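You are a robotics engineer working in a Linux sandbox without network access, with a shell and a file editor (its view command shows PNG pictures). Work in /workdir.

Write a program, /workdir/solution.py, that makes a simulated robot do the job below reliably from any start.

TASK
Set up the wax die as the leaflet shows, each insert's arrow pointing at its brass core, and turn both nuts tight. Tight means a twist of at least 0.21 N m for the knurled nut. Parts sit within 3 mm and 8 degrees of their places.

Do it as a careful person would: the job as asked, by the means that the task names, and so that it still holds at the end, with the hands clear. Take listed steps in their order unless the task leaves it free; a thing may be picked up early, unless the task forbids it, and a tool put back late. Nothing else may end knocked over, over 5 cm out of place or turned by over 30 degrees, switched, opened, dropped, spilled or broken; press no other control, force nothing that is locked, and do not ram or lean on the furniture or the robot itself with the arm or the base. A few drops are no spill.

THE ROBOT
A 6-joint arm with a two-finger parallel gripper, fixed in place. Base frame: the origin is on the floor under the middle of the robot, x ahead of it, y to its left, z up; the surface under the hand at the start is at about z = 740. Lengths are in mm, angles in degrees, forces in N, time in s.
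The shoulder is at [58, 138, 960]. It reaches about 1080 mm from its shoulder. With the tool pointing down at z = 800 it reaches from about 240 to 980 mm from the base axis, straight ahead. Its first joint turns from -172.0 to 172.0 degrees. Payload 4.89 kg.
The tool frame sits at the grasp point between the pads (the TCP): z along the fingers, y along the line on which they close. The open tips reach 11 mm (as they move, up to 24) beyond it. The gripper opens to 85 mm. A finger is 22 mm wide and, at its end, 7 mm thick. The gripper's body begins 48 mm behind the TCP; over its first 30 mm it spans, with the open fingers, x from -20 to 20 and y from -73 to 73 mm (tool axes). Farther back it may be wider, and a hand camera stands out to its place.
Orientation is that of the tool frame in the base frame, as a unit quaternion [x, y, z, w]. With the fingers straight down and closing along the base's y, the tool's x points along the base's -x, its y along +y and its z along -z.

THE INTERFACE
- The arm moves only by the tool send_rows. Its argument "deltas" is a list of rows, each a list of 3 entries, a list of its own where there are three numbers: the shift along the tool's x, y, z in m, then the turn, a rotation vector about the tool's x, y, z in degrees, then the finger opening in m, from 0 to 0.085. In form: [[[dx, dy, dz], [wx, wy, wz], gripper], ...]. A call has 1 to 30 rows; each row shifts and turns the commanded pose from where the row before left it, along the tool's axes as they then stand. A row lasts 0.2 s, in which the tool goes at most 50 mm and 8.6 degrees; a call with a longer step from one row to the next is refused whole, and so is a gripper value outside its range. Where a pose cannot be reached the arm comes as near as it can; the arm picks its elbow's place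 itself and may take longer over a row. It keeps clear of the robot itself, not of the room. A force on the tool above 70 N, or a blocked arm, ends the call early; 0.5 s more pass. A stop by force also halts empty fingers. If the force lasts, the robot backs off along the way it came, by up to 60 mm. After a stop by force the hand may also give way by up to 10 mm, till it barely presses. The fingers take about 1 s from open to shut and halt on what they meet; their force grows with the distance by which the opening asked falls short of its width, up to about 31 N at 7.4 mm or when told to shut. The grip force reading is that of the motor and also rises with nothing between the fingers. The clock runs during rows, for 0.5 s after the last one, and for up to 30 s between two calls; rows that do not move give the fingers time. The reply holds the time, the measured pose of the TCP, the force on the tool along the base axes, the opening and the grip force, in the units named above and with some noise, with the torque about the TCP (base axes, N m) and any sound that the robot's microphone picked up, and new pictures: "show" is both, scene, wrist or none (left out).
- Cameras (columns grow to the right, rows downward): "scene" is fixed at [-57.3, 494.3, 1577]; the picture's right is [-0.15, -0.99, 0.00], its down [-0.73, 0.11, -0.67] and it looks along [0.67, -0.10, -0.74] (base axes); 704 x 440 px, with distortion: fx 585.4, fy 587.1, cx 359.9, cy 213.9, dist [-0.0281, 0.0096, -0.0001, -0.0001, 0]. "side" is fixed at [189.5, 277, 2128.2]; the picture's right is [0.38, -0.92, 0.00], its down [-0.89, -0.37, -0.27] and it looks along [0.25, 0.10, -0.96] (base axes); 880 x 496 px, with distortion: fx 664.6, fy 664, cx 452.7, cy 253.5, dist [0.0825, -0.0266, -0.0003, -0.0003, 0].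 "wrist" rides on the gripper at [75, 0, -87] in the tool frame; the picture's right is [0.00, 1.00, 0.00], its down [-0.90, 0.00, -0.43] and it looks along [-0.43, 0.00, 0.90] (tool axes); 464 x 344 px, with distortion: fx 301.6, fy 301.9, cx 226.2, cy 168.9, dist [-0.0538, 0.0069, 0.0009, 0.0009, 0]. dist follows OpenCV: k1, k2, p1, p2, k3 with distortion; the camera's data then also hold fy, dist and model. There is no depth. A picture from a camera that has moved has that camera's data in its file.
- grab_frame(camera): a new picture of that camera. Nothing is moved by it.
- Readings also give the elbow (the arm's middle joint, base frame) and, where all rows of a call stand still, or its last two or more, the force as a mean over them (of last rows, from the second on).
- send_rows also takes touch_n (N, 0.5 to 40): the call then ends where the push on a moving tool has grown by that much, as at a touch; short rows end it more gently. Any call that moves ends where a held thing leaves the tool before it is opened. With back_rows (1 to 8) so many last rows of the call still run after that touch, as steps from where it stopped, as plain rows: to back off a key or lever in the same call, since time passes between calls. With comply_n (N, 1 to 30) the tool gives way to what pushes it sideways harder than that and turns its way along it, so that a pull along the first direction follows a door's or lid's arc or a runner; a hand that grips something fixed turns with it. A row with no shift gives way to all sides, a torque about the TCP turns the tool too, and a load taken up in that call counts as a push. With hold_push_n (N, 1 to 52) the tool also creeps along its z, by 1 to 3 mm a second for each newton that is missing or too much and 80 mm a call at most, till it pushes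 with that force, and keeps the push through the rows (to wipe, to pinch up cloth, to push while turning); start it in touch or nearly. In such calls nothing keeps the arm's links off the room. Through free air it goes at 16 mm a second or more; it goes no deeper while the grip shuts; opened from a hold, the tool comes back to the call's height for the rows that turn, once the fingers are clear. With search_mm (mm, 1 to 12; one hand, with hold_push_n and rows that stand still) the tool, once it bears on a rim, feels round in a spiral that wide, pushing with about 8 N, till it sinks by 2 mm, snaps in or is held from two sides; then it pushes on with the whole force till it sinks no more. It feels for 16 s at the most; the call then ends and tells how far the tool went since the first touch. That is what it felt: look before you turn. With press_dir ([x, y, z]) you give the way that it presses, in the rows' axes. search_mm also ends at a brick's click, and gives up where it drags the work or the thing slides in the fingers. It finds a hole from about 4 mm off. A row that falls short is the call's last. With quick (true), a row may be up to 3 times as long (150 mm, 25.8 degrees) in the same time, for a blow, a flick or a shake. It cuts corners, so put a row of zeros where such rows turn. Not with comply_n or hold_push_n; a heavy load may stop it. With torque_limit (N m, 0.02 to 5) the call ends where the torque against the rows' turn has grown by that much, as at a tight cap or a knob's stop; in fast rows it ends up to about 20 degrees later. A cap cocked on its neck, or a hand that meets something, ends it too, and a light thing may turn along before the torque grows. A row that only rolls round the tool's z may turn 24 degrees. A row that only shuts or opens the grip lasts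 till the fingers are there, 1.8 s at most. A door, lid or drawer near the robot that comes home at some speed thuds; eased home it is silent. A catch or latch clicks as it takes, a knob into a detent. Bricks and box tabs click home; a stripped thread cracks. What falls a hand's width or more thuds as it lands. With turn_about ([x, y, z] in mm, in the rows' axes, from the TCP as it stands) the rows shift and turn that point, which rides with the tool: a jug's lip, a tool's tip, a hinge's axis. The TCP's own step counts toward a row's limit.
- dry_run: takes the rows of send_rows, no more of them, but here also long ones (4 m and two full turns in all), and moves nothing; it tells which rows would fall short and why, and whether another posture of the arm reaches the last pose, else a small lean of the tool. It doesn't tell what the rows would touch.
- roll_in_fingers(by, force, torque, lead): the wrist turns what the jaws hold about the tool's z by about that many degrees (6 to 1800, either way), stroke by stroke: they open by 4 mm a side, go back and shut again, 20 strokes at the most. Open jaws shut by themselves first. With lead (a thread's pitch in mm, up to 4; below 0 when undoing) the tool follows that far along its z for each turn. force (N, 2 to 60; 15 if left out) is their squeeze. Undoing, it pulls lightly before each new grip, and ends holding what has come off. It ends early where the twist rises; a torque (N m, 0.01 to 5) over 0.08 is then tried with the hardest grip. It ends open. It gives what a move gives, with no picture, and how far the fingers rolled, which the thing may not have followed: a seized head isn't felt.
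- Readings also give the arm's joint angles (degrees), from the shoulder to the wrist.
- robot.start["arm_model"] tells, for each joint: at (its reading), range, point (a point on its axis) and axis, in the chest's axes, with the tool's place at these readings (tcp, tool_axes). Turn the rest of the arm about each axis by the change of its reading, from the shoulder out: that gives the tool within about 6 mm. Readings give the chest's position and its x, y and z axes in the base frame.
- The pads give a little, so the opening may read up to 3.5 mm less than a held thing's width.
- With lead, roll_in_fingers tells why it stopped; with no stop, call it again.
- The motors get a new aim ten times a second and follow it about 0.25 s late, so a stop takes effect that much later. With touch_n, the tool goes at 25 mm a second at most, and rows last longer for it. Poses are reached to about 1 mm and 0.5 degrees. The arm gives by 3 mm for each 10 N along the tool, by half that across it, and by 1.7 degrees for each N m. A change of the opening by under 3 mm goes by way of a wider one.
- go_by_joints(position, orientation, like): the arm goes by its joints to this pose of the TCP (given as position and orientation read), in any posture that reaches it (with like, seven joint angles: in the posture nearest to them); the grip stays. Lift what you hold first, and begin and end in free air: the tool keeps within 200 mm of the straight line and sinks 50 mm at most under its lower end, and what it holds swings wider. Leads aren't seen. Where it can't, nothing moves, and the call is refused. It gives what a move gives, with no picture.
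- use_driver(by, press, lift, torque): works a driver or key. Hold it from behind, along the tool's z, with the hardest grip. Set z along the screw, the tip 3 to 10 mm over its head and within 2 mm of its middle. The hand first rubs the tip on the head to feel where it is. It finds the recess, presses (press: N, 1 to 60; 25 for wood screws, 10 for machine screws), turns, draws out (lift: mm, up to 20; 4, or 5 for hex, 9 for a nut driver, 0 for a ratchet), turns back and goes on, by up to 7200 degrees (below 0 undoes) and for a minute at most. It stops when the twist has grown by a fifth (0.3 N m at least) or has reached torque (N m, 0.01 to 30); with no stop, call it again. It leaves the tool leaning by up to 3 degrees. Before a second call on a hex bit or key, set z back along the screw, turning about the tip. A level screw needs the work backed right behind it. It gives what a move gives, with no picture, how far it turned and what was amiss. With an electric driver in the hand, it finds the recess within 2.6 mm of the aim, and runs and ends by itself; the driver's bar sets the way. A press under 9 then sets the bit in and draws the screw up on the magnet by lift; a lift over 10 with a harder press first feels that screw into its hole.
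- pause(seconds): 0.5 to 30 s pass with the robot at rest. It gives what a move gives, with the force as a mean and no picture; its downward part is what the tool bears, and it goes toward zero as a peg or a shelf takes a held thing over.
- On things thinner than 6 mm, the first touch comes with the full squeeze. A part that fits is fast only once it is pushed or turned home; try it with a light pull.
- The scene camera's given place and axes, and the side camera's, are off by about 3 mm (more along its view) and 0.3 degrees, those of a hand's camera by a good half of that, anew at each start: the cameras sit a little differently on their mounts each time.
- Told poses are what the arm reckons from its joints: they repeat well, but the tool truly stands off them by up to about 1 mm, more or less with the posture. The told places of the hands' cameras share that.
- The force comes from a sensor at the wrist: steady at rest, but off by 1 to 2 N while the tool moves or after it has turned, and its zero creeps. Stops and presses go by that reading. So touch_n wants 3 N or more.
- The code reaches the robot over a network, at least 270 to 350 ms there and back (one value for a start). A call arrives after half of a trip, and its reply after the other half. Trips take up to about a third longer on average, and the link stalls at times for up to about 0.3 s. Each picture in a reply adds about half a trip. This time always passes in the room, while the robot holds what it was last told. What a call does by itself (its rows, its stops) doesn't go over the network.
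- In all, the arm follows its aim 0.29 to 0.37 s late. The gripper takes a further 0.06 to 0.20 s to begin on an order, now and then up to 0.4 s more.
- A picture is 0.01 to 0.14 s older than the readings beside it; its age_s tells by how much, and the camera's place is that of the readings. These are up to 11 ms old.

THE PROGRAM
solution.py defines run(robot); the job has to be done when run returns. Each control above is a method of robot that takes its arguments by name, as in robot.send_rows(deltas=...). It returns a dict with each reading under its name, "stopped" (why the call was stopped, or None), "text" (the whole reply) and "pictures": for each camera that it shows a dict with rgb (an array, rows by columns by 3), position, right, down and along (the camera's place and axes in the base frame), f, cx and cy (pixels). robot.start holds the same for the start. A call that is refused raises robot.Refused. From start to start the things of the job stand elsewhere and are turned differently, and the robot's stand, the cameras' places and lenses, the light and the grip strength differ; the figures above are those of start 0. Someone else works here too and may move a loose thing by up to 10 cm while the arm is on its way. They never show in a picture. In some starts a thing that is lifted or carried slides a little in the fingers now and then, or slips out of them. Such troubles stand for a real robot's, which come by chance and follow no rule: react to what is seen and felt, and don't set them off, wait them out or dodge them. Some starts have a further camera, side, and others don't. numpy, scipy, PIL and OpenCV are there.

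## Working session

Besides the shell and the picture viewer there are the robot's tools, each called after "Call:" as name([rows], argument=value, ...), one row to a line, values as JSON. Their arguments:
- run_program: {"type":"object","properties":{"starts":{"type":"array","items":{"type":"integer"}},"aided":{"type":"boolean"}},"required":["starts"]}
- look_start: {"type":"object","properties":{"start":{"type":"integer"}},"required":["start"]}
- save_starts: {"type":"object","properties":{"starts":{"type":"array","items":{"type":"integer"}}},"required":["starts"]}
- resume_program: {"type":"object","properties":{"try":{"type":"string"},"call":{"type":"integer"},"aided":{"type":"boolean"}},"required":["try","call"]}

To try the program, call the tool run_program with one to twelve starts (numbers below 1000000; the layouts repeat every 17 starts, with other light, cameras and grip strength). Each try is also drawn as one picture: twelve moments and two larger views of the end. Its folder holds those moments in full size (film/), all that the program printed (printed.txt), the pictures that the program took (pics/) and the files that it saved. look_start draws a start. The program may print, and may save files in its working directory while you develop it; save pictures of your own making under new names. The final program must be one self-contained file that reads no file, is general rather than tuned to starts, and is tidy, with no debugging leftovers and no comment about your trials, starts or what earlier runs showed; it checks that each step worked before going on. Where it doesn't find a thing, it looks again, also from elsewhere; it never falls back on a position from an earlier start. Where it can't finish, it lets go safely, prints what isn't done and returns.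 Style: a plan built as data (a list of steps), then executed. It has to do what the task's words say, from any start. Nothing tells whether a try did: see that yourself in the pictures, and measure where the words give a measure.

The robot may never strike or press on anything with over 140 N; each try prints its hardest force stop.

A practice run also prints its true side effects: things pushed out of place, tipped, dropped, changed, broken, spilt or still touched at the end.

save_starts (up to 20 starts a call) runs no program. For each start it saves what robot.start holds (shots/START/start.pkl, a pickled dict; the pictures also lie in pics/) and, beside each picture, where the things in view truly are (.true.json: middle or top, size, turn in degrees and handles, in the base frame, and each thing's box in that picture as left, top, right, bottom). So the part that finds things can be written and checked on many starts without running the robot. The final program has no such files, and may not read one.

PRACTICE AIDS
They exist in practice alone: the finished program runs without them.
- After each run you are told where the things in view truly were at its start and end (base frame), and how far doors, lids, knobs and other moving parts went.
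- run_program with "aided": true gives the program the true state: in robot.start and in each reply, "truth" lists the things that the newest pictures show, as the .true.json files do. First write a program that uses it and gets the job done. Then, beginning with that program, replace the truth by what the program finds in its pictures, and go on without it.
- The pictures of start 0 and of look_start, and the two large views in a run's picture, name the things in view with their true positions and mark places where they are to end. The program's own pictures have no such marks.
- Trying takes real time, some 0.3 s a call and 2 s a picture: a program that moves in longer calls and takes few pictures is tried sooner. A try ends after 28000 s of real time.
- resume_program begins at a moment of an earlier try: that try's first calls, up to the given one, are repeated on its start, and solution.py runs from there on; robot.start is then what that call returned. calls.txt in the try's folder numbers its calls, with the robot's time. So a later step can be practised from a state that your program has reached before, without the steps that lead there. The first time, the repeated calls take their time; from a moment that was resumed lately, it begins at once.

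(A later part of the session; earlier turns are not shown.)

```bash
cd /workdir && cat src/30_vision.py src/40_arm.py
```

```text
# ---------------------------------------------------------------- seeing

MAT_TINT = np.array([-0.60, -0.15])     # log(red / green) and log(blue / green) of the bench mat
CELL = 4.0                              # of plans of the bench


@dataclass
class Camera:
    """What has been learnt about a camera: its colour cast and how it really sits on its mount."""
    cast: np.ndarray = None
    mount: np.ndarray = field(default_factory=lambda: np.zeros(6))


class View:
    """One picture, with its geometry and its maps of colours."""

    def __init__(self, picture, camera, fingers=()):
        self.camera = camera
        self.fingers = fingers
        self.rgb = np.asarray(picture["rgb"])
        axes = np.array([picture["right"], picture["down"], picture["along"]], float).T
        self.told = pose_of(picture["position"], Rotation.from_matrix(axes).as_matrix())
        self.focus = np.array([picture["f"], picture.get("fy", picture["f"])], float)
        self.centre = np.array([picture["cx"], picture["cy"]], float)
        self.distortion = np.array(picture.get("dist", np.zeros(5)), float)
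        self.smooth = cv2.GaussianBlur(self.rgb.astype(np.float32), (0, 0), 0.8)

    @property
    def pose(self):
        return nudged(self.told, self.camera.mount)

    @property
    def eye(self):
        return self.pose[:3, 3]

    def project(self, points):
        p = local(self.pose, points)
        x, y = (np.clip(p[..., i] / np.maximum(p[..., 2], 1.0), -2, 2) for i in (0, 1))
        k1, k2, p1, p2, k3 = self.distortion
        r = x * x + y * y
        gain = 1 + r * (k1 + r * (k2 + r * k3))
        return np.stack([x * gain + 2 * p1 * x * y + p2 * (r + 2 * x * x),
                         y * gain + 2 * p2 * x * y + p1 * (r + 2 * y * y)], -1) * self.focus + self.centre

    def point_at(self, pixel, z):
        """Where the ray of a pixel meets the height z."""
        plain = ((pixel - self.centre) / self.focus).reshape(1, 1, 2)
        ray = self.pose[:3, :3] @ np.append(cv2.undistortPoints(plain, np.eye(3), self.distortion), 1)
        return self.eye + ray * (z - self.eye[2]) / min(ray[2], -0.05)

    def scale(self, point):
        """Pixels for each mm at a point."""
        return self.focus[0] / max(local(self.pose, point)[2], 1.0)

    def covers(self, point):
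        """Whether the picture shows the surroundings of a point from well above."""
        around = point + np.r_[np.eye(3), -np.eye(3)] * 12
        return self.read(self.free, around).min() > 0.5 and angle(self.eye - point, EZ) < 58

    def paint(self, canvas, points, origin=(0, 0), value=1):
        hull = cv2.convexHull(np.round((self.project(points) - origin) * 16).astype(np.int32))
        return cv2.fillConvexPoly(canvas, hull, value, shift=4)

    def read(self, image, points):
        return sample(image, self.project(points))

    @cached_property
    def free(self):
        """1 where the picture isn't covered by the fingers."""
        free = np.zeros(self.rgb.shape[:2], np.float32)
        free[3:-3, 3:-3] = 1
        for solid in self.fingers:
            self.paint(free, solid.grown(1).corners(), value=0)
        return free

    def without(self, things, material):
        """The view less those pieces and holes of known things that look like a material."""
        pieces = [piece for thing in things for piece in thing.pieces(self.eye)]
        labels = np.zeros(self.rgb.shape[:2], np.int32)
        for label, points in enumerate(sorted(pieces, key=lambda points: points[:, 2].max()), 1):
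            self.paint(labels, points, value=label)
        alike = np.bincount(labels.ravel(), self.maps[material].ravel() - 0.35) > 0
        view = copy(self)
        view.free = self.free * cv2.erode(np.float32(~alike[labels] | (labels == 0)), np.ones((3, 3)))
        return view

    def tint(self):
        level = np.log(self.smooth + 6)
        return level[..., ::2] - level[..., 1:2]

    def mat_cast(self):
        """The colour cast as judged from the mat."""
        tint = self.tint()
        green = (np.abs(tint - MAT_TINT) < (0.3, 0.17)).all(-1)
        return np.median(tint[green], 0) - MAT_TINT if green.sum() > 500 else np.zeros(2)

    @cached_property
    def maps(self):
        """For each material, how much each pixel looks like it, 0 to 1."""
        cast = self.mat_cast() if self.camera.cast is None else self.camera.cast
        red, blue = np.moveaxis(self.tint() - cast.astype(np.float32), -1, 0)
        mat = ramp(red, -0.25, -0.4) * ramp(blue, 0.1, 0.02) * ramp(blue, -0.36, -0.27)
        level = np.log(self.smooth.max(-1) + 6)
        level -= np.median(level[mat > 0.5] if (mat > 0.5).sum() > 500 else level)
        grey = ramp(np.hypot(red, blue), 0.3, 0.15)
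        white = ramp(np.hypot(red, blue), 0.45, 0.25) * ramp(level, 0.1, 0.35)
        span = int(7 * self.focus[0] / max(self.eye[2] - BENCH_Z - 30, 90))
        disc = cv2.getStructuringElement(cv2.MORPH_ELLIPSE, (2 * span + 1,) * 2)
        dip = cv2.morphologyEx(level, cv2.MORPH_BLACKHAT, disc)
        wood = ramp(np.hypot(red - 0.3, blue + 0.38), 0.22, 0.14)
        copper = ramp(red, 0.38, 0.48) * ramp(red + blue, -0.4, -0.25)
        shaded_copper = ramp(red, -0.3, -0.15) * ramp(blue, -0.18, -0.28) * (1 - wood)
        return {
            "mat": mat * ramp(level, -0.8, -0.5),
            "brass": ramp(blue, -0.42, -0.6) * ramp(red + blue, -0.25, -0.45),
            "copper": np.maximum.reduce([copper, white * cv2.dilate(copper, disc),
                                         shaded_copper * cv2.dilate(copper, np.ones((6 * span + 1,) * 2))]),
            "black": ramp(dip, 0.12, 0.45) * ramp(level, -0.1, -0.4) * ramp(blue, -0.45, -0.3),
            "steel": grey * ramp(level, -0.3, -0.05),
            "plate": grey * ramp(level, 0.1, -0.15),
            "blue": ramp(blue, 0.1, 0.25) * ramp(red, -0.1, -0.25),
            "wood": wood,
            "white": white,
            "hole": ramp(dip, 0.15, 0.45),
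            "level": level,
        }


def sample(image, pixels, how=cv2.INTER_LINEAR):
    flat = np.atleast_2d(pixels).astype(np.float32)
    flat = flat.reshape(-1, flat.shape[-2], 2)
    return cv2.remap(image, flat, None, how).reshape(pixels.shape[:-1] + image.shape[2:])


def hidden(points, eye, solids):
    """Which of the points lie behind one of the solids."""
    steps = np.r_[1.5:20:2, 22:70:4]
    path = points[:, None] + unit(eye - points)[:, None] * steps[:, None]
    result = np.zeros(len(points), bool)
    for solid in solids:
        if solid.distance(points).min() < 50:
            result |= (solid.distance(path) < -0.6).any(1)
    return result


def match_edges(thing, view, reach, others=(), top_only=False):
    """Seeks each edge of a thing across its line in the picture, up to `reach` mm either way.

    Gives the edge points in the thing's frame, the pixels found, the directions of search,
    the weights of the points and how distinct each edge is.
    """
    points, along, weight = thing.edges(view.eye, top_only)
    weight = weight * (view.read(view.free, points) > 0.99)
    weight *= ~hidden(points, view.eye, list(others) + (thing.solids() if len(thing.kind.solids) > 1 else []))
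    pixels = view.project(points)
    across = unit(view.project(points + 0.1 * along) - pixels)[:, ::-1] * (1, -1)
    reach = max(2.0, reach * view.scale(thing.middle))
    steps = np.arange(-round(2 * reach) - 3, round(2 * reach) + 4) / 2
    profile = sample(view.smooth, pixels[:, None] + across[:, None] * steps[:, None], cv2.INTER_CUBIC)
    slope = np.linalg.norm(profile[:, 4:] - profile[:, :-4], axis=2)
    before, at, after = slope[:, :-2], slope[:, 1:-1], slope[:, 2:]
    steps = steps[3:-3]
    peaks = at * (at >= before) * (at >= after)
    best = np.arange(len(points)), (np.sqrt(peaks) * np.exp(-0.5 * (steps / reach) ** 2)).argmax(1)
    bend = np.maximum(2 * at[best] - before[best] - after[best], 1e-6)
    offset = steps[best[1]] + np.clip((after[best] - before[best]) / bend, -1, 1) / 4
    distinct = ramp(peaks[best] / np.sqrt(np.abs(profile).mean((1, 2)) + 10), 0.4, 1.4)
    return local(thing.pose, points), pixels + across * offset[:, None], across, weight, distinct


def fit(thing, views, slack, reaches=(2.5, 1.5, 0.8), others=(), top_only=False, camera=None, axes=np.eye(3)):
    """The thing, moved so that its edges lie on those in the views.

    `slack` tells how far it may be expected to shift along and turn about the axes.
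    With `camera`, that camera's seat on its mount is fitted too.
    """
    spread = np.r_[slack, (2, 2, 3, 0.2, 0.2, 0.2) if camera else ()]
    state = np.r_[np.zeros(6), camera.mount if camera else ()] / spread

    def posed(values):
        if camera:
            camera.mount = values[6:] * spread[6:]
        shift, twist = (values * spread)[:6].reshape(2, 3) @ axes.T
        return shifted(turned(thing.pose, twist), shift)

    def misses(values, matches):
        pose = posed(values)
        return np.concatenate([((view.project(apply(pose, points)) - found) * across).sum(1)
                               for view, (points, found, across, _, _) in zip(views, matches)])

    for reach in reaches:
        current = thing.moved_to(posed(state))
        matches = [match_edges(current, view, reach, others, top_only) for view in views]
        weight = np.concatenate([m[3] * m[4] for m in matches])
        tolerance = max(0.5, 0.4 * reach * np.mean([view.scale(thing.middle) for view in views]))
        for _ in range(3):
            miss = misses(state, matches)
            slopes = np.array([misses(state + 1e-3 * e, matches) - miss for e in np.eye(len(state))]) / 1e-3
            trust = weight / (1 + (miss / tolerance) ** 2) / (2 * tolerance) ** 2
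            state = state - np.linalg.solve((slopes * trust) @ slopes.T + np.eye(len(state)),
                                            (slopes * trust) @ miss + state)
    return thing.moved_to(posed(state))


def likeness(thing, view, spots):
    """How well the colours of a view suit the thing with its middle at each of the spots."""
    kind = thing.kind
    scale = view.scale(thing.middle)
    rim = max(2, round(2.5 * scale))
    origin = view.project(thing.middle)
    outlines = [solid.corners() for solid in thing.solids()]
    if kind is NUT and abs(thing.tilt - 90) > 60:   # its flanks mirror the mat
        outlines = [np.split(outline, 2)[int(thing.tilt < 90)] for outline in outlines]
    half = int(min(np.abs(view.project(np.vstack(outlines)) - origin).max(), 300)) + rim + 2
    body = np.zeros((2 * half + 1,) * 2, np.float32)
    for outline in outlines:
        view.paint(body, outline, origin - half)
    surround = cv2.dilate(body, cv2.getStructuringElement(cv2.MORPH_ELLIPSE, (2 * rim + 1,) * 2)) - body
    holes = np.zeros_like(body)
    for mark in thing.marks_facing(view.eye) if kind.pierced else ():
        if np.ptp(mark, axis=0).max() < 12:
            view.paint(holes, 0.7 * mark + 0.3 * mark.mean(0), origin - half)
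        view.paint(body, mark, origin - half, 0)
    pixels = np.clip(view.project(spots), 0, view.rgb.shape[1::-1])
    corner = np.floor(pixels.reshape(-1, 2).min(0))
    size = tuple(int(s) for s in np.ptp(pixels.reshape(-1, 2), axis=0) + 2 * half + 3)

    def share(image, region):
        window = cv2.warpAffine(image, np.c_[np.eye(2), half - corner], size)
        total = cv2.matchTemplate(window, region, cv2.TM_CCORR)
        return np.clip(sample(total, pixels - corner) / max(region.sum(), 1), 0, 1)

    colour = view.maps[kind.colour] * view.free
    result = share(colour, body) / np.maximum(share(view.free, body), 0.4) * (1 - share(colour, surround))
    return result * np.sqrt(share(view.maps["hole"], holes)) if holes.any() else result


def with_arrow(insert, views):
    """The insert, turned over within its own outline so that its arrow is where the views show it."""
    def evidence(thing):
        arrow = INSERT.marks[0]
        inside = np.array([w for w in product(range(1, 7), repeat=3) if sum(w) == 8]) / 8 @ arrow
        total = 0.0
        for view in views:
            facing = max(0.0, unit(view.eye - thing.middle) @ thing.pose[:3, 2] - 0.1)
            points = thing.on_top(inside)
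            total += facing * np.mean((view.read(view.maps["white"], points) - 0.25) * view.read(view.free, points))
        return total

    turns = (0 * EZ, 180 * EX, 180 * EY, 180 * EZ)
    return max((insert.moved_to(insert.pose @ pose_of(rotation=turn(t))) for t in turns), key=evidence)


def has_funnel(thing, views):
    """Whether the top of a brass part is hollow, as the bush's is, or flat, as a core's."""
    swings = []
    for view in views:
        widest = np.clip(16 - 8 / view.scale(thing.middle), 6, 12)
        points = thing.on_top(np.vstack([circle(0, 0, share * widest) for share in (0.25, 0.5, 0.75, 1)]))
        swings.append(np.std(view.read(view.maps["level"], points)) + 2 * np.std(view.read(view.tint(), points)[:, 0]))
    return np.median(swings) > 0.1


def edge_support(thing, views, others=(), top_only=False):
    """The share of a thing's edges that the views show in their places."""
    shares = []
    for view in views:
        points, found, _, weight, distinct = match_edges(thing, view, 1.5, others, top_only)
        miss = np.linalg.norm(view.project(apply(thing.pose, points)) - found, axis=1)
        allowed = max(1.0, 0.6 * view.scale(thing.middle))
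        shares.append((weight * distinct * ramp(miss, 2 * allowed, allowed)).sum() / max(weight.sum(), 3))
    return np.mean(shares)


def top_colour(thing, views):
    """How much of a thing's top face has its colour."""
    points = thing.on_top(circle(0, 0, 0.75) * thing.kind.size[:2])
    return np.mean([view.read(view.maps[thing.kind.colour], points) for view in views])


def judged(thing, views, others):
    """The thing with its score: how far the views bear out its edges and colours, and whether it has room."""
    rims = np.vstack([solid.corners() for solid in thing.solids()])
    shown = np.array([1.01 - hidden(rims, view.eye, others).mean() for view in views])
    edges = np.array([edge_support(thing, [view], others) for view in views])
    colours = np.array([likeness(thing, view, thing.middle[None])[0] for view in views])
    score = np.average(np.sqrt(edges) * colours, weights=shown ** 2)
    score += np.clip(0.4 * (edges.mean() - 0.68), -0.05, 0.1)
    score *= ramp(clearance(rims, others), -4, -1.5)
    if thing.kind in (CORE, BUSH) and thing.tilt < 30 and has_funnel(thing, views) != (thing.kind is BUSH):
        score *= 0.45
    return Thing(thing.kind, thing.pose, thing.sunk, float(score))


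def surface_under(spots, solids):
    """Height of the bench, or of the highest of the solids, under each of the spots."""
    heights = np.full(spots.shape[:-1], BENCH_Z)
    for solid in solids:
        inside = solid.distance(spots * (1, 1, 0) + solid.pose[2, 3] * EZ) < 0
        heights = np.where(inside, np.maximum(heights, solid.top), heights)
    return heights


def floors_of(things):
    """The broad, level solids of the things, each with the depth of its holes."""
    return {solid: 0 if index else thing.kind.hole_depth for thing in things if thing.tilt < 5
            for index, solid in enumerate(thing.solids()) if solid.size[0] > 100}


def slid(thing, views, shifts, allowed=True):
    """The thing, moved by that of the shifts with which its colours suit the views best."""
    scores = np.mean([likeness(thing, view, thing.middle + shifts) for view in views], 0) * allowed
    return Thing(thing.kind, shifted(thing.pose, shifts.reshape(-1, 3)[scores.argmax()]), thing.sunk, scores.max())


def level_guesses(kind, place, views, scenery, tumbles):
    """The three likeliest poses on a level surface near a place, turned from upright in one of the given ways."""
    grid, floors = lattice(range(-24, 25), range(-24, 25), 0)[:, :, 0], floors_of(scenery)
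    surface = surface_under(place + grid, floors)
    rests = [(level, 0.0) for level in np.unique(surface)]
    rests += [(solid.top, depth) for solid, depth in floors.items() if depth and solid.top in surface]
    guesses = []
    for tumble, (level, sunk) in product(tumbles, rests):
        on_end = abs(turn(tumble)[2, 2]) > 0.99
        if sunk and (kind.pierced or not on_end):
            continue
        step = 360 if on_end and kind.is_round else 4 if kind is UPPER_HALF else 15
        for yaw in range(0, 180 * len(kind.solids), step):
            thing = Thing(kind, pose_of((*place[:2], 0), turn(yaw * EZ) @ turn(tumble)), min(sunk, kind.height / 2))
            thing.pose[2, 3] = level - thing.sunk - thing.lowest()
            guesses.append(slid(thing, views, grid, surface == level))
    return sorted(guesses, key=lambda thing: -thing.score)[:3]


def refined(guess, views, scenery, slack):
    if guess.score < 0.1:
        return guess
    others = solids_of(scenery)
    guess = with_arrow(guess, views) if guess.kind is INSERT else guess
    return judged(fit(guess, views, slack, (3, 2, 1.5, 0.8), others), views, others)


def standing(kind, place, views, scenery):
    """Scored poses of a part that stands upright near a place."""
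    return [refined(guess, views, scenery, (3, 3, 1, 0.3, 0.3, 0.1 if kind.is_round else 8))
            for guess in level_guesses(kind, place, views, scenery, UPRIGHT)]


def tumbled(kind, place, views, scenery):
    """Scored poses of a part that rests on its side or on its head."""
    return [refined(guess, views, scenery, (3, 3, 0.3, 0.3, 0.3, 8))
            for guess in level_guesses(kind, place, views, scenery, kind.tumbles)]


def askew(kind, place, views, scenery):
    """Scored poses of a part that is propped anyhow on some other thing."""
    props, results = solids_of(scenery), []
    if clearance(place[None], props, np.inf) < 15 + max(kind.size) / 2:
        shifts = lattice(*[range(-8, 9)] * 3)
        for guess in level_guesses(kind, place, views, scenery, UPRIGHT + kind.tumbles):
            step = 20
            while step > 4 and guess.score > 0.12:
                best = best_scored(slid(guess.moved_to(turned(guess.pose, step * axis)), views, shifts)
                                   for axis in (0 * EX, EX, -EX, EY, -EY, EZ, -EZ))
                guess, step = best, step if best.score > guess.score + 0.01 else step / 2
            results.append(refined(guess, views, scenery, (3, 3, 3, 8, 8, 8)))
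    return [thing for thing in results if clearance(thing.skin(3), props) < 2.5 and thing.lowest() > BENCH_Z - 2.5]


def best_scored(things):
    return max(things, key=lambda thing: thing.score)


def sightings(view, material, least, most, height):
    """Places, at a height over the bench, of the patches of a material with an area in the given range."""
    mask = (view.maps[material] * view.free > 0.5).astype(np.uint8)
    _, _, stats, middles = cv2.connectedComponentsWithStats(cv2.morphologyEx(mask, cv2.MORPH_OPEN, np.ones((2, 2))))
    places = [view.point_at(middle, BENCH_Z + height) for middle in middles[1:]]
    return [place for place, area in zip(places, stats[1:, cv2.CC_STAT_AREA])
            if least < area / view.scale(place) ** 2 < most]


def bench_grid(middle, extent):
    steps = np.arange(-extent, extent, CELL)
    return lattice(middle[0] + steps, middle[1] + steps, BENCH_Z)[:, :, 0]


def plan_of(views, material, grid):
    """How much each point of a grid looks like a material, over the views that show it."""
    seen = sum(view.read(view.free, grid) for view in views)
    return sum(view.read(view.maps[material] * view.free, grid) for view in views) / np.maximum(seen, 1)


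class Mat:
    """The open mat: what is green, with the small things and the job's own solids on it."""

    def __init__(self, views, middle, solids):
        grid = bench_grid(middle, 760)
        mask = np.any([plan_of(views, "mat", grid) > 0.5] + [s.distance(grid) < 20 for s in solids], 0)
        mask = mask.astype(np.uint8)
        for operation, width in ((cv2.MORPH_OPEN, 20), (cv2.MORPH_CLOSE, 100)):
            disc = cv2.getStructuringElement(cv2.MORPH_ELLIPSE, (int(width / CELL),) * 2)
            mask = cv2.morphologyEx(mask, operation, disc)
        self.corner = grid[0, 0, :2]
        self.depths = cv2.distanceTransform(mask, cv2.DIST_L2, 3) * CELL

    def depth(self, point):
        """How far a point lies within the mat."""
        return float(sample(self.depths, (point[:2] - self.corner) / CELL))


def find_pattern(views, patches, yaws, middle, extent):
    """Seeks a pattern of oblong patches of colour on the bench; gives its score and pose.

    A patch is (material, height, outer size, inner size left out, offset across).
    """
    grid = bench_grid(middle, extent)
    plans = [plan_of(views, material, grid + height * EZ) for material, height, *_ in patches]
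    best = (0.0, np.eye(4))
    for yaw in yaws:
        scores = 1.0
        for plan, (_, _, outer, inner, offset) in zip(plans, patches):
            n = int((np.hypot(*outer) / 2 + abs(offset)) / CELL) + 1
            cells = np.stack(np.meshgrid(*[np.arange(-n, n + 1) * CELL] * 2), -1)
            spans = 2 * np.abs(cells @ turn(yaw * EZ)[:2, :2] - (0, offset))
            kernel = ((spans < outer).all(-1) & ~(spans < inner).all(-1)).astype(np.float32)
            scores = scores * cv2.filter2D(plan, -1, kernel / kernel.sum(), borderType=cv2.BORDER_CONSTANT)
        if scores.max() > best[0]:
            best = (scores.max(), pose_of(grid.reshape(-1, 3)[scores.argmax()], turn(yaw * EZ)))
    return best


DIE_PATTERN = (("steel", 30, (160, 50), (0, 0), 0), ("plate", 8, (216, 92), (160, 50), 0),
               ("mat", 4, (280, 160), (240, 120), 0))
BLOCK_PATTERN = (("wood", 18, (210, 104), (0, 0), 0), ("mat", 9, (260, 154), (226, 120), 0))
LEAFLET_PATTERN = (("white", 0, (LEAFLET_WIDTH, 16), (0, 0), 8), ("mat", 0, (LEAFLET_WIDTH, 16), (0, 0), -8))


# ---------------------------------------------------------------- the arm

JOINT_MARGINS = np.array([8, 8, -1, 16, 8, 8, 10])


class Arm:
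    """Moves the tool to poses in the base frame and keeps the latest reading."""

    def __init__(self, robot):
        self.robot = robot
        self.reading = robot.start
        self.opening = 85.0
        self.model = {key: np.array(value, float) for key, value in robot.start["arm_model"].items()}
        self.chest = pose_of(robot.start["chest position"], np.array(robot.start["chest axes"]).T)
        self.home = pose_of(self.model["tcp"], Rotation.from_matrix(self.model["tool_axes"].T).as_matrix())

    @property
    def pose(self):
        return pose_of(self.reading["position"], Rotation.from_quat(self.reading["orientation"]).as_matrix())

    def outward(self, point):
        """Level direction from the first joint to a point."""
        return unit((point - apply(self.chest, self.model["point"][0])) * (1, 1, 0))

    def posture(self, pose):
        """Joint angles and joint places for a pose, or None if it is out of reach."""
        model, goal = self.model, inv(self.chest) @ pose
        change = np.zeros(len(model["at"]))
        change[0] = wrap(bearing(goal[:3, 3] - model["point"][0]) - bearing(model["tcp"] - model["point"][0]))
        change[-1] = change[0] - yaw_and_lean(goal[:3, :3])[0] + yaw_and_lean(self.home[:3, :3])[0]
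        for _ in range(30):
            frame, axes, places = np.eye(4), [], []
            for axis, point, amount in zip(model["axis"], model["point"], change):
                axes.append(frame[:3, :3] @ axis)
                places.append(apply(frame, point))
                rotation = turn(axis * amount)
                frame = frame @ pose_of(point - rotation @ point, rotation)
            tool = frame @ self.home
            miss = np.r_[(goal - tool)[:3, 3] / 300, np.radians(rotvec_of(goal[:3, :3] @ tool[:3, :3].T))]
            if np.abs(miss).max() < 1e-3:
                centre = model["range"].mean(1)
                return centre + wrap(model["at"] + change - centre), apply(self.chest, places)
            slopes = np.c_[np.cross(axes, tool[:3, 3] - places) / 300, axes]
            step = np.degrees(slopes @ np.linalg.solve(slopes.T @ slopes + 1e-3 * np.eye(6), miss))
            change += step / max(1, np.abs(step).max() / 20)
        return None

    def reaches(self, pose, caution=1.0):
        """Whether a pose lies within the joints' ranges, with the wrist well above the bench."""
        posture = self.posture(pose)
        if posture is None:
            return False
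        angles, places = posture
        low, high = self.model["range"].T
        room = np.minimum(angles - low, high - angles)
        return bool((room > caution * JOINT_MARGINS).all() and 25 < angles[5] < 155
                    and places[3:-1, 2].min() > BENCH_Z + 120)

    def path(self, start, goal, pace=45.0):
        """Poses row by row on the straight way; the hand turns the way round that its last joint allows."""
        ends = []
        for pose in (start, goal):
            yaw, lean = yaw_and_lean(pose[:3, :3])
            ahead = bearing(self.outward(pose[:3, 3])) - 11
            ends.append(np.r_[pose[:3, 3], ahead + wrap(yaw - ahead), lean])
        span = ends[1] - ends[0]
        rows = int(max(np.linalg.norm(span[:3]) / pace, (abs(span[3]) + np.linalg.norm(span[4:])) / 8)) + 1
        stations = np.linspace(*ends, rows + 1)[1:]
        return [pose_of(s[:3], hand_rotation(s[3], s[4:])) for s in stations]

    def move(self, *goals, pace=45.0, still=1, **options):
        """Goes through the goals at `pace` mm a row. Gives the reason for a stop, or None."""
        rows, pose = [], self.pose
        for goal in goals:
            for station in self.path(pose, goal, pace):
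                step = inv(pose) @ station
                step = np.round(np.r_[step[:3, 3], rotvec_of(step[:3, :3])], 1)
                pose = nudged(pose, step)
                rows.append(step)
        return self.send(rows + [np.zeros(6)] * still, **options)

    def send(self, rows, **options):
        for first in range(0, len(rows), 30):
            deltas = [[(row[:3] / 1000).tolist(), row[3:].tolist(), self.opening / 1000]
                      for row in rows[first:first + 30]]
            self.reading = self.robot.send_rows(deltas=deltas, **options)
            if self.reading["stopped"]:
                break
        return self.reading["stopped"]

    def roll(self, degrees):
        """Turns the tool a little about its own z; gives the twist that the wrist then reads at rest."""
        self.send([np.r_[0, 0, 0, degrees * EZ]] + [np.zeros(6)] * 2)
        return -np.dot(self.reading["ft_torque"], self.pose[:3, 2])

    def move_freely(self, *goals, **options):
        stopped = self.move(*goals, **options)
        if stopped:
            raise Trouble(f"a move {stopped.split(';')[0]}")

    def lower(self, depth, pace, touch):
        """Goes straight down; tells whether something was met."""
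        return bool(self.move(shifted(self.pose, -depth * EZ), pace=pace, still=0, touch_n=touch))

    def lift(self, height, pace=10.0):
        self.move_freely(shifted(self.pose, height * EZ), pace=pace, still=0)

    def grip(self, opening, still=3):
        self.opening = float(np.clip(opening, 0, 85))
        self.move(still=still)

    def settle(self, goal, point=np.zeros(3)):
        """Trims the pose till a point of the tool is at the goal's, as near as the arm's steps allow."""
        for _ in range(4):
            pose = self.pose
            twist = rotvec_of(goal[:3, :3] @ pose[:3, :3].T)
            twist *= 0.8 * (np.abs(twist) > 0.35)
            rotation = turn(twist) @ pose[:3, :3]
            miss = apply(goal, point) - apply(pose_of(pose[:3, 3], rotation), point)
            shift = np.round(miss) * (np.abs(miss) > (0.56, 0.56, 1.0))
            if not (twist.any() or shift.any()):
                return
            self.move_freely(pose_of(pose[:3, 3] + shift, rotation), pace=5)
```

```bash
cd /workdir && cat src/50_bench.py src/60_eyes.py
```

```text
# ---------------------------------------------------------------- what is where, and how to get at it

CRUISE_Z = BENCH_Z + 78     # nothing on the mat stands higher than this, less a margin
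BELIEVED = 0.42             # score from which a part counts as recognised
SURE = 0.55
PLAIN = 0.72


@dataclass
class Grasp:
    hand: np.ndarray        # pose of the tool at the part
    part: Thing
    width: float
    opening: float
    gap: float              # between the fingertips and what the part rests on
    cost: float = 0.0
    stand: np.ndarray = None    # pose to stand the part in first, where it can't go straight to its seat


class Bench:
    """The things on the bench as last seen, and the planning of poses among them."""

    def __init__(self, arm, die, leaflet):
        self.arm = arm
        self.die = die
        self.leaflet = leaflet
        self.block = None
        self.mat = None
        self.loose = []
        self.fitted = []
        self.clutter = []

    @property
    def facing(self):
        """The yaw at which the hand camera looks toward the leaflet."""
        return bearing(self.die.pose[:3, 1])

    def scenery(self, kind):
        """The surely known things among which a loose part of this kind is seen."""
        others = [part for part in self.loose if part.kind is not kind and part.score > SURE]
        return [thing for thing in (self.die, self.block, *self.fitted, *others) if thing]

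    def leaflet_solids(self):
        return [solid.at(self.leaflet) for solid in LEAFLET_SOLIDS]

    def obstacles(self, without=None):
        things = [thing for thing in (self.die, self.block, *self.fitted, *self.loose) if thing not in (None, without)]
        return solids_of(things) + self.leaflet_solids() + self.clutter

    def lacks(self, kind):
        """Whether some part of this kind isn't yet surely accounted for."""
        sure = self.fitted + [part for part in self.loose if part.score > SURE]
        return sum(part.kind is kind for part in sure) < kind.count

    def forget(self, part):
        """Strikes out whatever has been noted in the place of a part."""
        self.loose = [other for other in self.loose if np.linalg.norm(other.middle - part.middle) > 12]
        self.clutter = [solid for solid in self.clutter if clearance(solid.pose[None, :3, 3], part.solids()) > 10]

    def note(self, part):
        self.forget(part)
        self.loose.append(part)

    def note_fitted(self, part):
        self.forget(part)
        self.fitted.append(part)
        if sum(other.kind is part.kind for other in self.fitted) == part.kind.count:
            self.loose = [other for other in self.loose if other.kind is not part.kind]

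    def strain(self, hand):
        """A cost for hand poses that lean or that turn the camera toward the leaflet."""
        yaw, lean = yaw_and_lean(hand[:3, :3])
        return (wrap(yaw - self.facing) / 70) ** 2 + np.linalg.norm(lean) / 10 + (np.linalg.norm(lean) / 30) ** 2

    def viewpoint(self, target, mount, yaw, distance, slant):
        """A hand pose from which the camera sees a target about `slant` degrees from straight above."""
        obstacles = self.obstacles() + [Solid((5000, 5000, 70), (0, 0, BENCH_Z))]
        sideways = np.cross(self.arm.outward(target), EZ)
        options = product((0, -20, 20, -40, 40), range(0, 51, 6), (0, 25, 50, 100))
        for swerve, lean, extra in sorted(options, key=lambda o: abs(o[0]) / 2 + o[1] + o[2] / 3):
            rotation = hand_rotation(yaw + swerve, sideways * lean)
            sight = turn(-max(slant - lean, 10) * EY) @ EZ
            hand = pose_of(target - rotation @ (mount + sight * (distance + extra)), rotation)
            if clearance(apply(hand, hand_points(85)), obstacles) > 15 and self.arm.reaches(hand):
                return hand
        raise Trouble(f"the place {np.round(target[:2])} can't be looked at")

    def route(self, goal, load=np.empty((0, 3))):
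        """Waypoints to a goal: up, across, down; by way of the open front of the bench if need be."""
        points = np.vstack([hand_points(85), hand_points(round(self.arm.reading["opening"])), load])
        tall = self.leaflet_solids()

        def raised(pose):
            return shifted(pose, max(0, CRUISE_Z - apply(pose, points)[:, 2].min()) * EZ)

        def room(way):
            stations = [s for a, b in zip(way, way[1:]) for s in self.arm.path(a, b, 30)]
            if not all(self.arm.reaches(s, caution=0.2) for s in stations[::2]):
                return -np.inf
            swept = np.vstack([apply(s, points) for s in stations])
            return min(clearance(swept, tall, 12), swept[:, 2].min() - CRUISE_Z + 18)

        start, end = raised(self.arm.pose), raised(goal)
        front = -self.die.pose[:3, 1] * (1, 1, 0)
        ways = [[start, end]] + [[start, shifted(start, by), shifted(end, by), end]
                                 for by in (30 * EZ, 60 * front + 20 * EZ, 140 * front + 30 * EZ)]
        way = next((w for w in ways if room(w) >= 12), None) or max(ways, key=room)
        return way + [goal]

    def placing(self, in_hand, width, poses, least=0.5, without=None):
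        """The cheapest (cost, hand pose) that brings a held part to one of the poses, or None."""
        points = np.vstack([hand_points(width), hand_points(width + 5)])
        hands = [pose @ inv(in_hand) for pose in poses]
        gaps = [(points @ hand[2, :3]).min() + hand[2, 3] - BENCH_Z for hand in hands]
        obstacles = self.obstacles(without) if max(gaps) > least else []
        options = []
        for hand, gap in zip(hands, gaps):
            if gap > least and angle(hand[:3, 2], -EZ) < 56:
                room = clearance(apply(hand, points), obstacles, min(gap, 4))
                options += [(self.strain(hand) + 3 * (4 - room), hand)] if room > least else []
        options.sort(key=lambda option: option[0])
        return next((o for o in options if self.arm.reaches(o[1]) and self.arm.reaches(shifted(o[1], 80 * EZ))), None)

    def grasps(self, part, pitches):
        """The grasps of a part that leave the fingers room, cheapest first."""
        below = [solid for solid in floors_of(self.scenery(part.kind)) if solid.top < part.lowest() + part.sunk + 2]
        floor = float(surface_under(part.middle, below))
        obstacles = [solid for solid in self.obstacles(part) if solid.corners()[:, 2].max() > floor + 1]
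        result = []
        for (end, hold, closing, width, penalty), pitch in product(pinches(part), pitches):
            across = unit(np.cross(closing, -EZ))
            rotation = turn(pitch * closing) @ np.c_[across, closing, np.cross(across, closing)]
            for deep in (6, 3.5, 1.8):
                hand = pose_of(hold - (tip_reach(width) - deep) * rotation[:, 2], rotation)
                gap = apply(hand, hand_points(width))[:, 2].min() - floor
                aside = max(0.7 - gap, 0) / (rotation[2, 0] + 1e-6)
                if abs(aside) > 11 - 0.9 * deep:
                    continue
                hand = shifted(hand, aside * rotation[:, 0])
                cost = self.strain(hand) + abs(aside) / 4 + 6 - deep + penalty
                for spare in (12, 6):
                    points = apply(hand, np.vstack([hand_points(width), hand_points(width + spare)]))
                    room = clearance(points, obstacles, 7)
                    if room > 1.0:
                        tightness = (7 - room) ** 2 / 3 + (12 - spare) / 4
                        result.append(Grasp(hand, end, width, width + spare, max(gap, 0.7), cost + tightness))
                    if room > 4:
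                        break
        return sorted(result, key=lambda grasp: grasp.cost)

    def reachable(self, grasp):
        return self.arm.reaches(grasp.hand) and self.arm.reaches(shifted(grasp.hand, 80 * EZ), caution=0.6)

    def direct_grasp(self, part, seats):
        """A grasp from straight above with which the part can go right to its seat, or None."""
        for grasp in self.grasps(part, [0]) if part.tilt < 12 else ():
            if self.reachable(grasp) and self.placing(inv(grasp.hand) @ part.pose, grasp.width, seats, without=part):
                return grasp
        return None

    def staging_grasp(self, part, spot):
        """A grasp with which the part can be stood on a free spot, or else at least be laid down there."""
        best = None
        for grasp in self.grasps(part, range(-54, 55, 9)):
            if best and (grasp.cost >= best.cost or part.tilt < 12):
                break
            if not self.reachable(grasp):
                continue
            held, in_hand = grasp.part, inv(grasp.hand) @ grasp.part.pose
            axis, across = held.pose[:3, 2], np.cross(grasp.hand[:3, 1], EZ)
            aims = [EZ] if held.tilt < 135 else [across, -across]
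            for aims, penalty in ((aims, 0), ([axis], 40)):
                poses = [pose for aim in aims for pose in resting_poses(held, swing(axis, aim), spot)]
                placing = self.placing(in_hand, grasp.width, poses, without=part)
                if placing:
                    grasp.cost, grasp.stand = grasp.cost + placing[0] + penalty, placing[1] @ in_hand
                    best = grasp if best is None or grasp.cost < best.cost else best
                    break
        return best

    def free_spots(self):
        """Spots on the mat in easy reach with room around them, the best first."""
        obstacles = self.obstacles()
        spots = apply(self.die.pose, list(product(range(-300, 301, 30), range(-300, -89, 30), [0])))
        spots[:, 2] = BENCH_Z

        def merit(spot):
            room = min(clearance(spot[None], obstacles, 130), self.mat.depth(spot))
            return room - abs(np.hypot(*spot[:2]) - 620) / 5 - apart(pose_of(spot), self.die.pose) / 20

        return sorted(spots, key=merit, reverse=True)


def pinches(part):
    """The ways to pinch a part: (part as it will be held, point held, closing direction, width, cost)."""
    kind, axis, body = part.kind, part.pose[:3, 2], part.kind.solids[0]
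    upright = part.tilt < 12
    if not kind.is_round:
        ways = [(part.pose[:3, i], kind.size[i]) for i in (0, 1) if kind.size[i] < 70 and abs(part.pose[2, i]) < 0.75]
    else:
        level = unit(np.cross(axis, EZ if 3 < part.tilt < 177 else EX))
        ways = [(turn(yaw * axis) @ level, kind.size[0]) for yaw in range(0, 180, 10 if upright else 30)]
        ways = [(closing, width) for closing, width in ways if abs(closing[2]) < 0.45]
    ends = [part]
    if kind.reversible and part.tilt > 60:
        ends.append(part.moved_to(part.pose @ pose_of(rotation=turn(180 * EX))))
    if upright:
        holds = [((kind.height / 2 - kind.bite + 6) * EZ, 0), ((kind.height / 2 - 0.5) * EZ, 12)]
    else:
        holds = [(apply(body.pose, share * body.size * EZ), 8 * abs(share - 0.15)) for share in (0.35, 0.2, 0, -0.3)]
    if kind is UPPER_HALF:
        holds += [(hold + along * EX, cost + abs(along) / 2) for hold, cost in holds for along in (-24, -12, 12, 24)]
    result = []
    for end, (closing, width), side, (hold, cost) in product(ends, ways, (1, -1), holds):
        off_core = -1.5 if kind is INSERT and width > 15 and upright else 0
        result.append((end, apply(end.pose, hold + off_core * EY), side * closing, width, cost))
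    if abs(axis[2]) < 0.6:
        result += [(part, part.middle, side * axis, kind.height, 0) for side in (1, -1)]
    return result


def resting_poses(part, righting, spot):
    """Poses, at all yaws, in which a part turned by a rotation vector touches the bench at a spot."""
    rotation = turn(righting) @ part.pose[:3, :3]
    position = spot - part.moved_to(pose_of(rotation=rotation)).lowest() * EZ
    return [pose_of(position, turn(yaw * EZ) @ rotation) for yaw in range(0, 360, 20)]


# ---------------------------------------------------------------- looking round

class Eyes:
    """Takes the pictures and keeps the bench up to date."""

    def __init__(self, robot, arm):
        self.robot = robot
        self.arm = arm
        self.wrist = Camera()
        self.mount = local(arm.pose, robot.start["pictures"]["wrist"]["position"])
        self.bench = None
        self.hints = []     # doubtful sightings of parts

    def snap(self):
        """A view from the hand camera, placed by the tool's pose so that the two agree."""
        picture = self.robot.grab_frame(camera="wrist")["pictures"]["wrist"]
        picture = dict(picture, position=apply(self.arm.pose, self.mount))
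        fingers = hand_solids(self.arm.reading["opening"])[:6]
        return View(picture, self.wrist, [solid.at(self.arm.pose) for solid in fingers])

    def fixed_views(self):
        names = [name for name in self.robot.start["pictures"] if name != "wrist"]
        return [View(self.robot.grab_frame(camera=name)["pictures"][name], Camera()) for name in names]

    def look_from(self, hand):
        self.arm.opening = 85.0
        self.arm.move_freely(*self.bench.route(hand), still=2)
        return self.snap()

    def look_at(self, target, swerve=0.0, distance=165.0, slant=35.0):
        return self.look_from(self.bench.viewpoint(target, self.mount, self.bench.facing + swerve, distance, slant))

    def find_die(self):
        """Finds the die and the leaflet roughly, from the fixed cameras or else from high above."""
        views = [View(picture, Camera()) for picture in self.robot.start["pictures"].values()]
        for heading in (60, 30, 0, -30, None):
            score, pose, view = max(((*find_pattern([v], DIE_PATTERN, range(0, 180, 5), (600, 200), 700), v)
                                     for v in views), key=lambda found: found[0])
            if score > 0.3:
                break
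            if heading is None:
                raise Trouble("the lower die half is nowhere to be seen")
            height = max(self.arm.pose[2, 3], BENCH_Z + 340)
            self.arm.move_freely(shifted(self.arm.pose, (height - self.arm.pose[2, 3]) * EZ),
                                 pose_of(turn(heading * EZ) @ (600, 0, height), hand_rotation(heading)), still=2)
            views = self.fixed_views() + [self.snap()]
        if pose[:3, 1] @ self.arm.outward(pose[:3, 3]) < 0:
            pose = pose @ pose_of(rotation=turn(180 * EZ))
        self.bench = Bench(self.arm, Thing(DIE, shifted(pose, DIE.height / 2 * EZ)), pose @ pose_of(130 * EY))
        self.find_leaflet([view])

    def find_leaflet(self, views):
        die = self.bench.die.pose
        score, pose = find_pattern(views, LEAFLET_PATTERN, bearing(die[:3, 0]) + np.arange(-15, 16),
                                   apply(die, 160 * EY), 400)
        if score > 0.4 and apart(pose, die) < 350:
            self.bench.leaflet = pose

    def calibrate(self):
        """Measures the die from all round, and with it how the hand camera sits on its mount."""
        bench = self.bench

        def view_from(along, height, swerve):
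            place = apply(bench.die.pose, along * EX) * (1, 1, 0) + (BENCH_Z + height) * EZ
            return self.look_from(pose_of(place, hand_rotation(bench.facing + swerve)))

        views = [view_from(0, 200, 0)]
        _, pose = find_pattern(views, DIE_PATTERN, bench.facing + np.arange(-100, -79, 2), bench.die.middle, 200)
        bench.die = fit(Thing(DIE, shifted(pose, DIE.height / 2 * EZ)), views, (5, 5, 2, 0.1, 0.1, 3),
                        (6, 4, 2, 1), top_only=True)
        bench.die.pose[2, 3] = BENCH_Z + DIE.height / 2
        views += [view_from(*station) for station in
                  ((0, 180, 90), (0, 110, 90), (-45, 115, 0), (45, 115, 0), (0, 110, -90), (0, 130, -160))]
        bench.die = fit(bench.die, views, (5, 5, 0.1, 0.15, 0.15, 3), (4, 3, 2, 1, 0.8),
                        top_only=True, camera=self.wrist)
        if edge_support(bench.die, views, top_only=True) < 0.6:
            raise Trouble("the lower die half could not be measured")
        face = bench.die.on_top(np.array(list(product(range(-60, 61, 5), range(-20, 21, 5)))))
        self.wrist.cast = np.median(np.vstack([view.read(view.tint(), face) for view in views]), 0)
        return views

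    def survey(self, extra_views=(), shift=0.0):
        """Looks over the whole mat and notes every loose part and the clutter."""
        bench = self.bench
        stations = [(u, -190) for u in (400, 130, -140, -410)] + [(u, 50) for u in (-410, -230, -50, 130, 380)]
        views = []
        for u, v in stations:
            try:
                views.append(self.look_at(apply(bench.die.pose, (u + shift, v, -15)), shift / 3, 350, 20))
            except Trouble as trouble:
                print(f"Survey: {trouble}")
        views += extra_views
        self.find_leaflet(views)
        score, pose = find_pattern(views, BLOCK_PATTERN, range(0, 180, 4), bench.die.middle, 520)
        if score > 0.4:
            block = Thing(BLOCK, shifted(pose, BLOCK.height / 2 * EZ))
            bench.block = fit(block, views, (5, 5, 0.3, 0.1, 0.1, 3), (5, 3, 2), top_only=True)
        bench.loose, bench.clutter, self.hints = [], [], []
        bench.mat = Mat(views, bench.die.middle, bench.obstacles())
        self.take_stock(views, [UPPER_HALF])
        self.take_stock(views, SMALL_PARTS)
        for view in views:
            for place in self.on_mat(sightings(view, "steel", 30, 700, 8), view):
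                if clearance(place[None], bench.obstacles()) > 3 and not hidden(
                        place[None], view.eye, [s.grown(4) for s in bench.obstacles()])[0]:
                    bench.clutter.append(cylinder(28, 16, place))

    def look_round(self, kind, *places):
        """Seeks a part about the place where it last was, or along the way on which it was lost."""
        targets = np.linspace(places[0], places[-1], int(np.linalg.norm(places[-1] - places[0]) / 130 + 1.7))
        targets[:, 2] = BENCH_Z + 15
        distance = 330 if len(places) == 1 else 260
        self.take_stock([self.look_at(target, swerve, distance, 25) for swerve in (-70, 0, 70) for target in targets],
                        [kind])

    def on_mat(self, places, view):
        """Those of the places that lie on the mat and aren't pictures on the leaflet."""
        return [place for place in places if self.bench.mat.depth(place) > 0
                and clearance(np.linspace(place, view.eye, 40), self.bench.leaflet_solids()) > 0]

    def leads(self, kind, views):
        """Distinct places where something not yet known looks like a part of this kind."""
        a, b, c = sorted(kind.size)
        least = 0.3 * (b * c if kind is UPPER_HALF else a * b)
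        places = []
        for view in views:
            for place in self.on_mat(sightings(view, kind.colour, least, 2.5 * b * c, 0.7 * kind.height), view):
                if all(np.linalg.norm(place - other) > 14 for other in places):
                    places.append(place)
        return places

    def nooks(self, kind, _):
        """Places all over the broad things, against which a dark part may not stand out."""
        broad = [thing for thing in self.bench.scenery(kind) if thing.kind.hole_depth and kind.colour == "black"]
        pattern = lattice(range(-110, 111, 44), (-44, 0, 44)).reshape(-1, 2)
        return [place for thing in broad for place in thing.on_top(pattern)]

    def take_stock(self, views, kinds):
        """Notes the parts that the views show, the plainest first; doubtful ones become hints."""
        bench = self.bench
        for places, posed in ((self.leads, standing), (self.leads, tumbled), (self.nooks, standing),
                              (self.nooks, tumbled), (self.leads, askew)):
            found = []
            for kind in filter(bench.lacks, kinds):
                scenery = bench.scenery(None)
                fresh = [view.without(scenery, kind.colour) for view in views]
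                for place in places(kind, fresh):
                    seen = [new for view, new in zip(views, fresh) if view.covers(place)]
                    seen = sorted(seen, key=lambda view: -view.scale(place))[:3]
                    found += posed(kind, place, seen, scenery) if seen else []
            for part in sorted(found, key=lambda part: -part.score):
                rivals = [other for other in bench.loose if other.score > min(part.score - 0.1, SURE)]
                if bench.mat.depth(part.middle) < 10 or part.overlaps(bench.fitted + rivals):
                    continue
                if part.score > BELIEVED and bench.lacks(part.kind):
                    bench.note(part)
                elif part.score > 0.15:
                    self.hints.append(part)

    def make_out(self, kind, place, views, ways):
        """The likeliest pose of a part near a place; an odder way of resting has to be plainly better."""
        scenery = self.bench.scenery(kind)
        views = [view.without(scenery, kind.colour) for view in views]
        best = Thing(kind, pose_of(place))
        for posed in ways:
            if best.score < PLAIN:
                found = best_scored([best] + posed(kind, place, views, scenery))
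                best = found if found.score > best.score + 0.04 else best
        return best

    def inspect(self, guess):
        """Looks closely at a part from several sides. Gives it as it is now, or None, and the views."""
        bench, kind = self.bench, guess.kind
        distance = 215 if kind is UPPER_HALF else 165
        views = [self.look_at(guess.middle, swerve, distance) for swerve in (-45, 45)]
        found = self.make_out(kind, guess.middle, views, (standing, tumbled, askew))
        if found.score > 0.2 and (found.score < PLAIN or found.tilt > 3):
            views += [self.look_at(found.middle, swerve, distance, slant=15) for swerve in (95, 0, -95)]
            found = self.make_out(kind, found.middle, views, (standing, tumbled, askew))
        bench.loose = [part for part in bench.loose if part is not guess]
        if found.score < BELIEVED or found.overlaps(bench.fitted):
            return None, views
        bench.note(found)
        return found, views

    def find(self, kind, preference):
        """A loose part of this kind, with close views of it. Looks further afield if none is where it was."""
        for shift in (0, 90, -90, None):
            tried = []
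            while len(tried) < 6:
                guesses = sorted((part for part in self.bench.loose if part.kind is kind), key=preference)
                guesses += sorted((part for part in self.hints if part.kind is kind and not part.overlaps(tried)),
                                  key=lambda part: -part.score)
                if not guesses:
                    break
                guess = guesses[0]
                tried.append(guess)
                found, views = self.inspect(guess)
                if guess.score > SURE and not found:
                    print(f"The {kind.name} isn't where it was; looking round")
                    self.look_round(kind, guess.middle)
                elif found:
                    return found, views
            if shift is not None:
                print(f"No {kind.name} in sight; looking over the whole bench")
                self.survey(shift=shift)
        raise Missing(f"no loose {kind.name} is to be seen")
```

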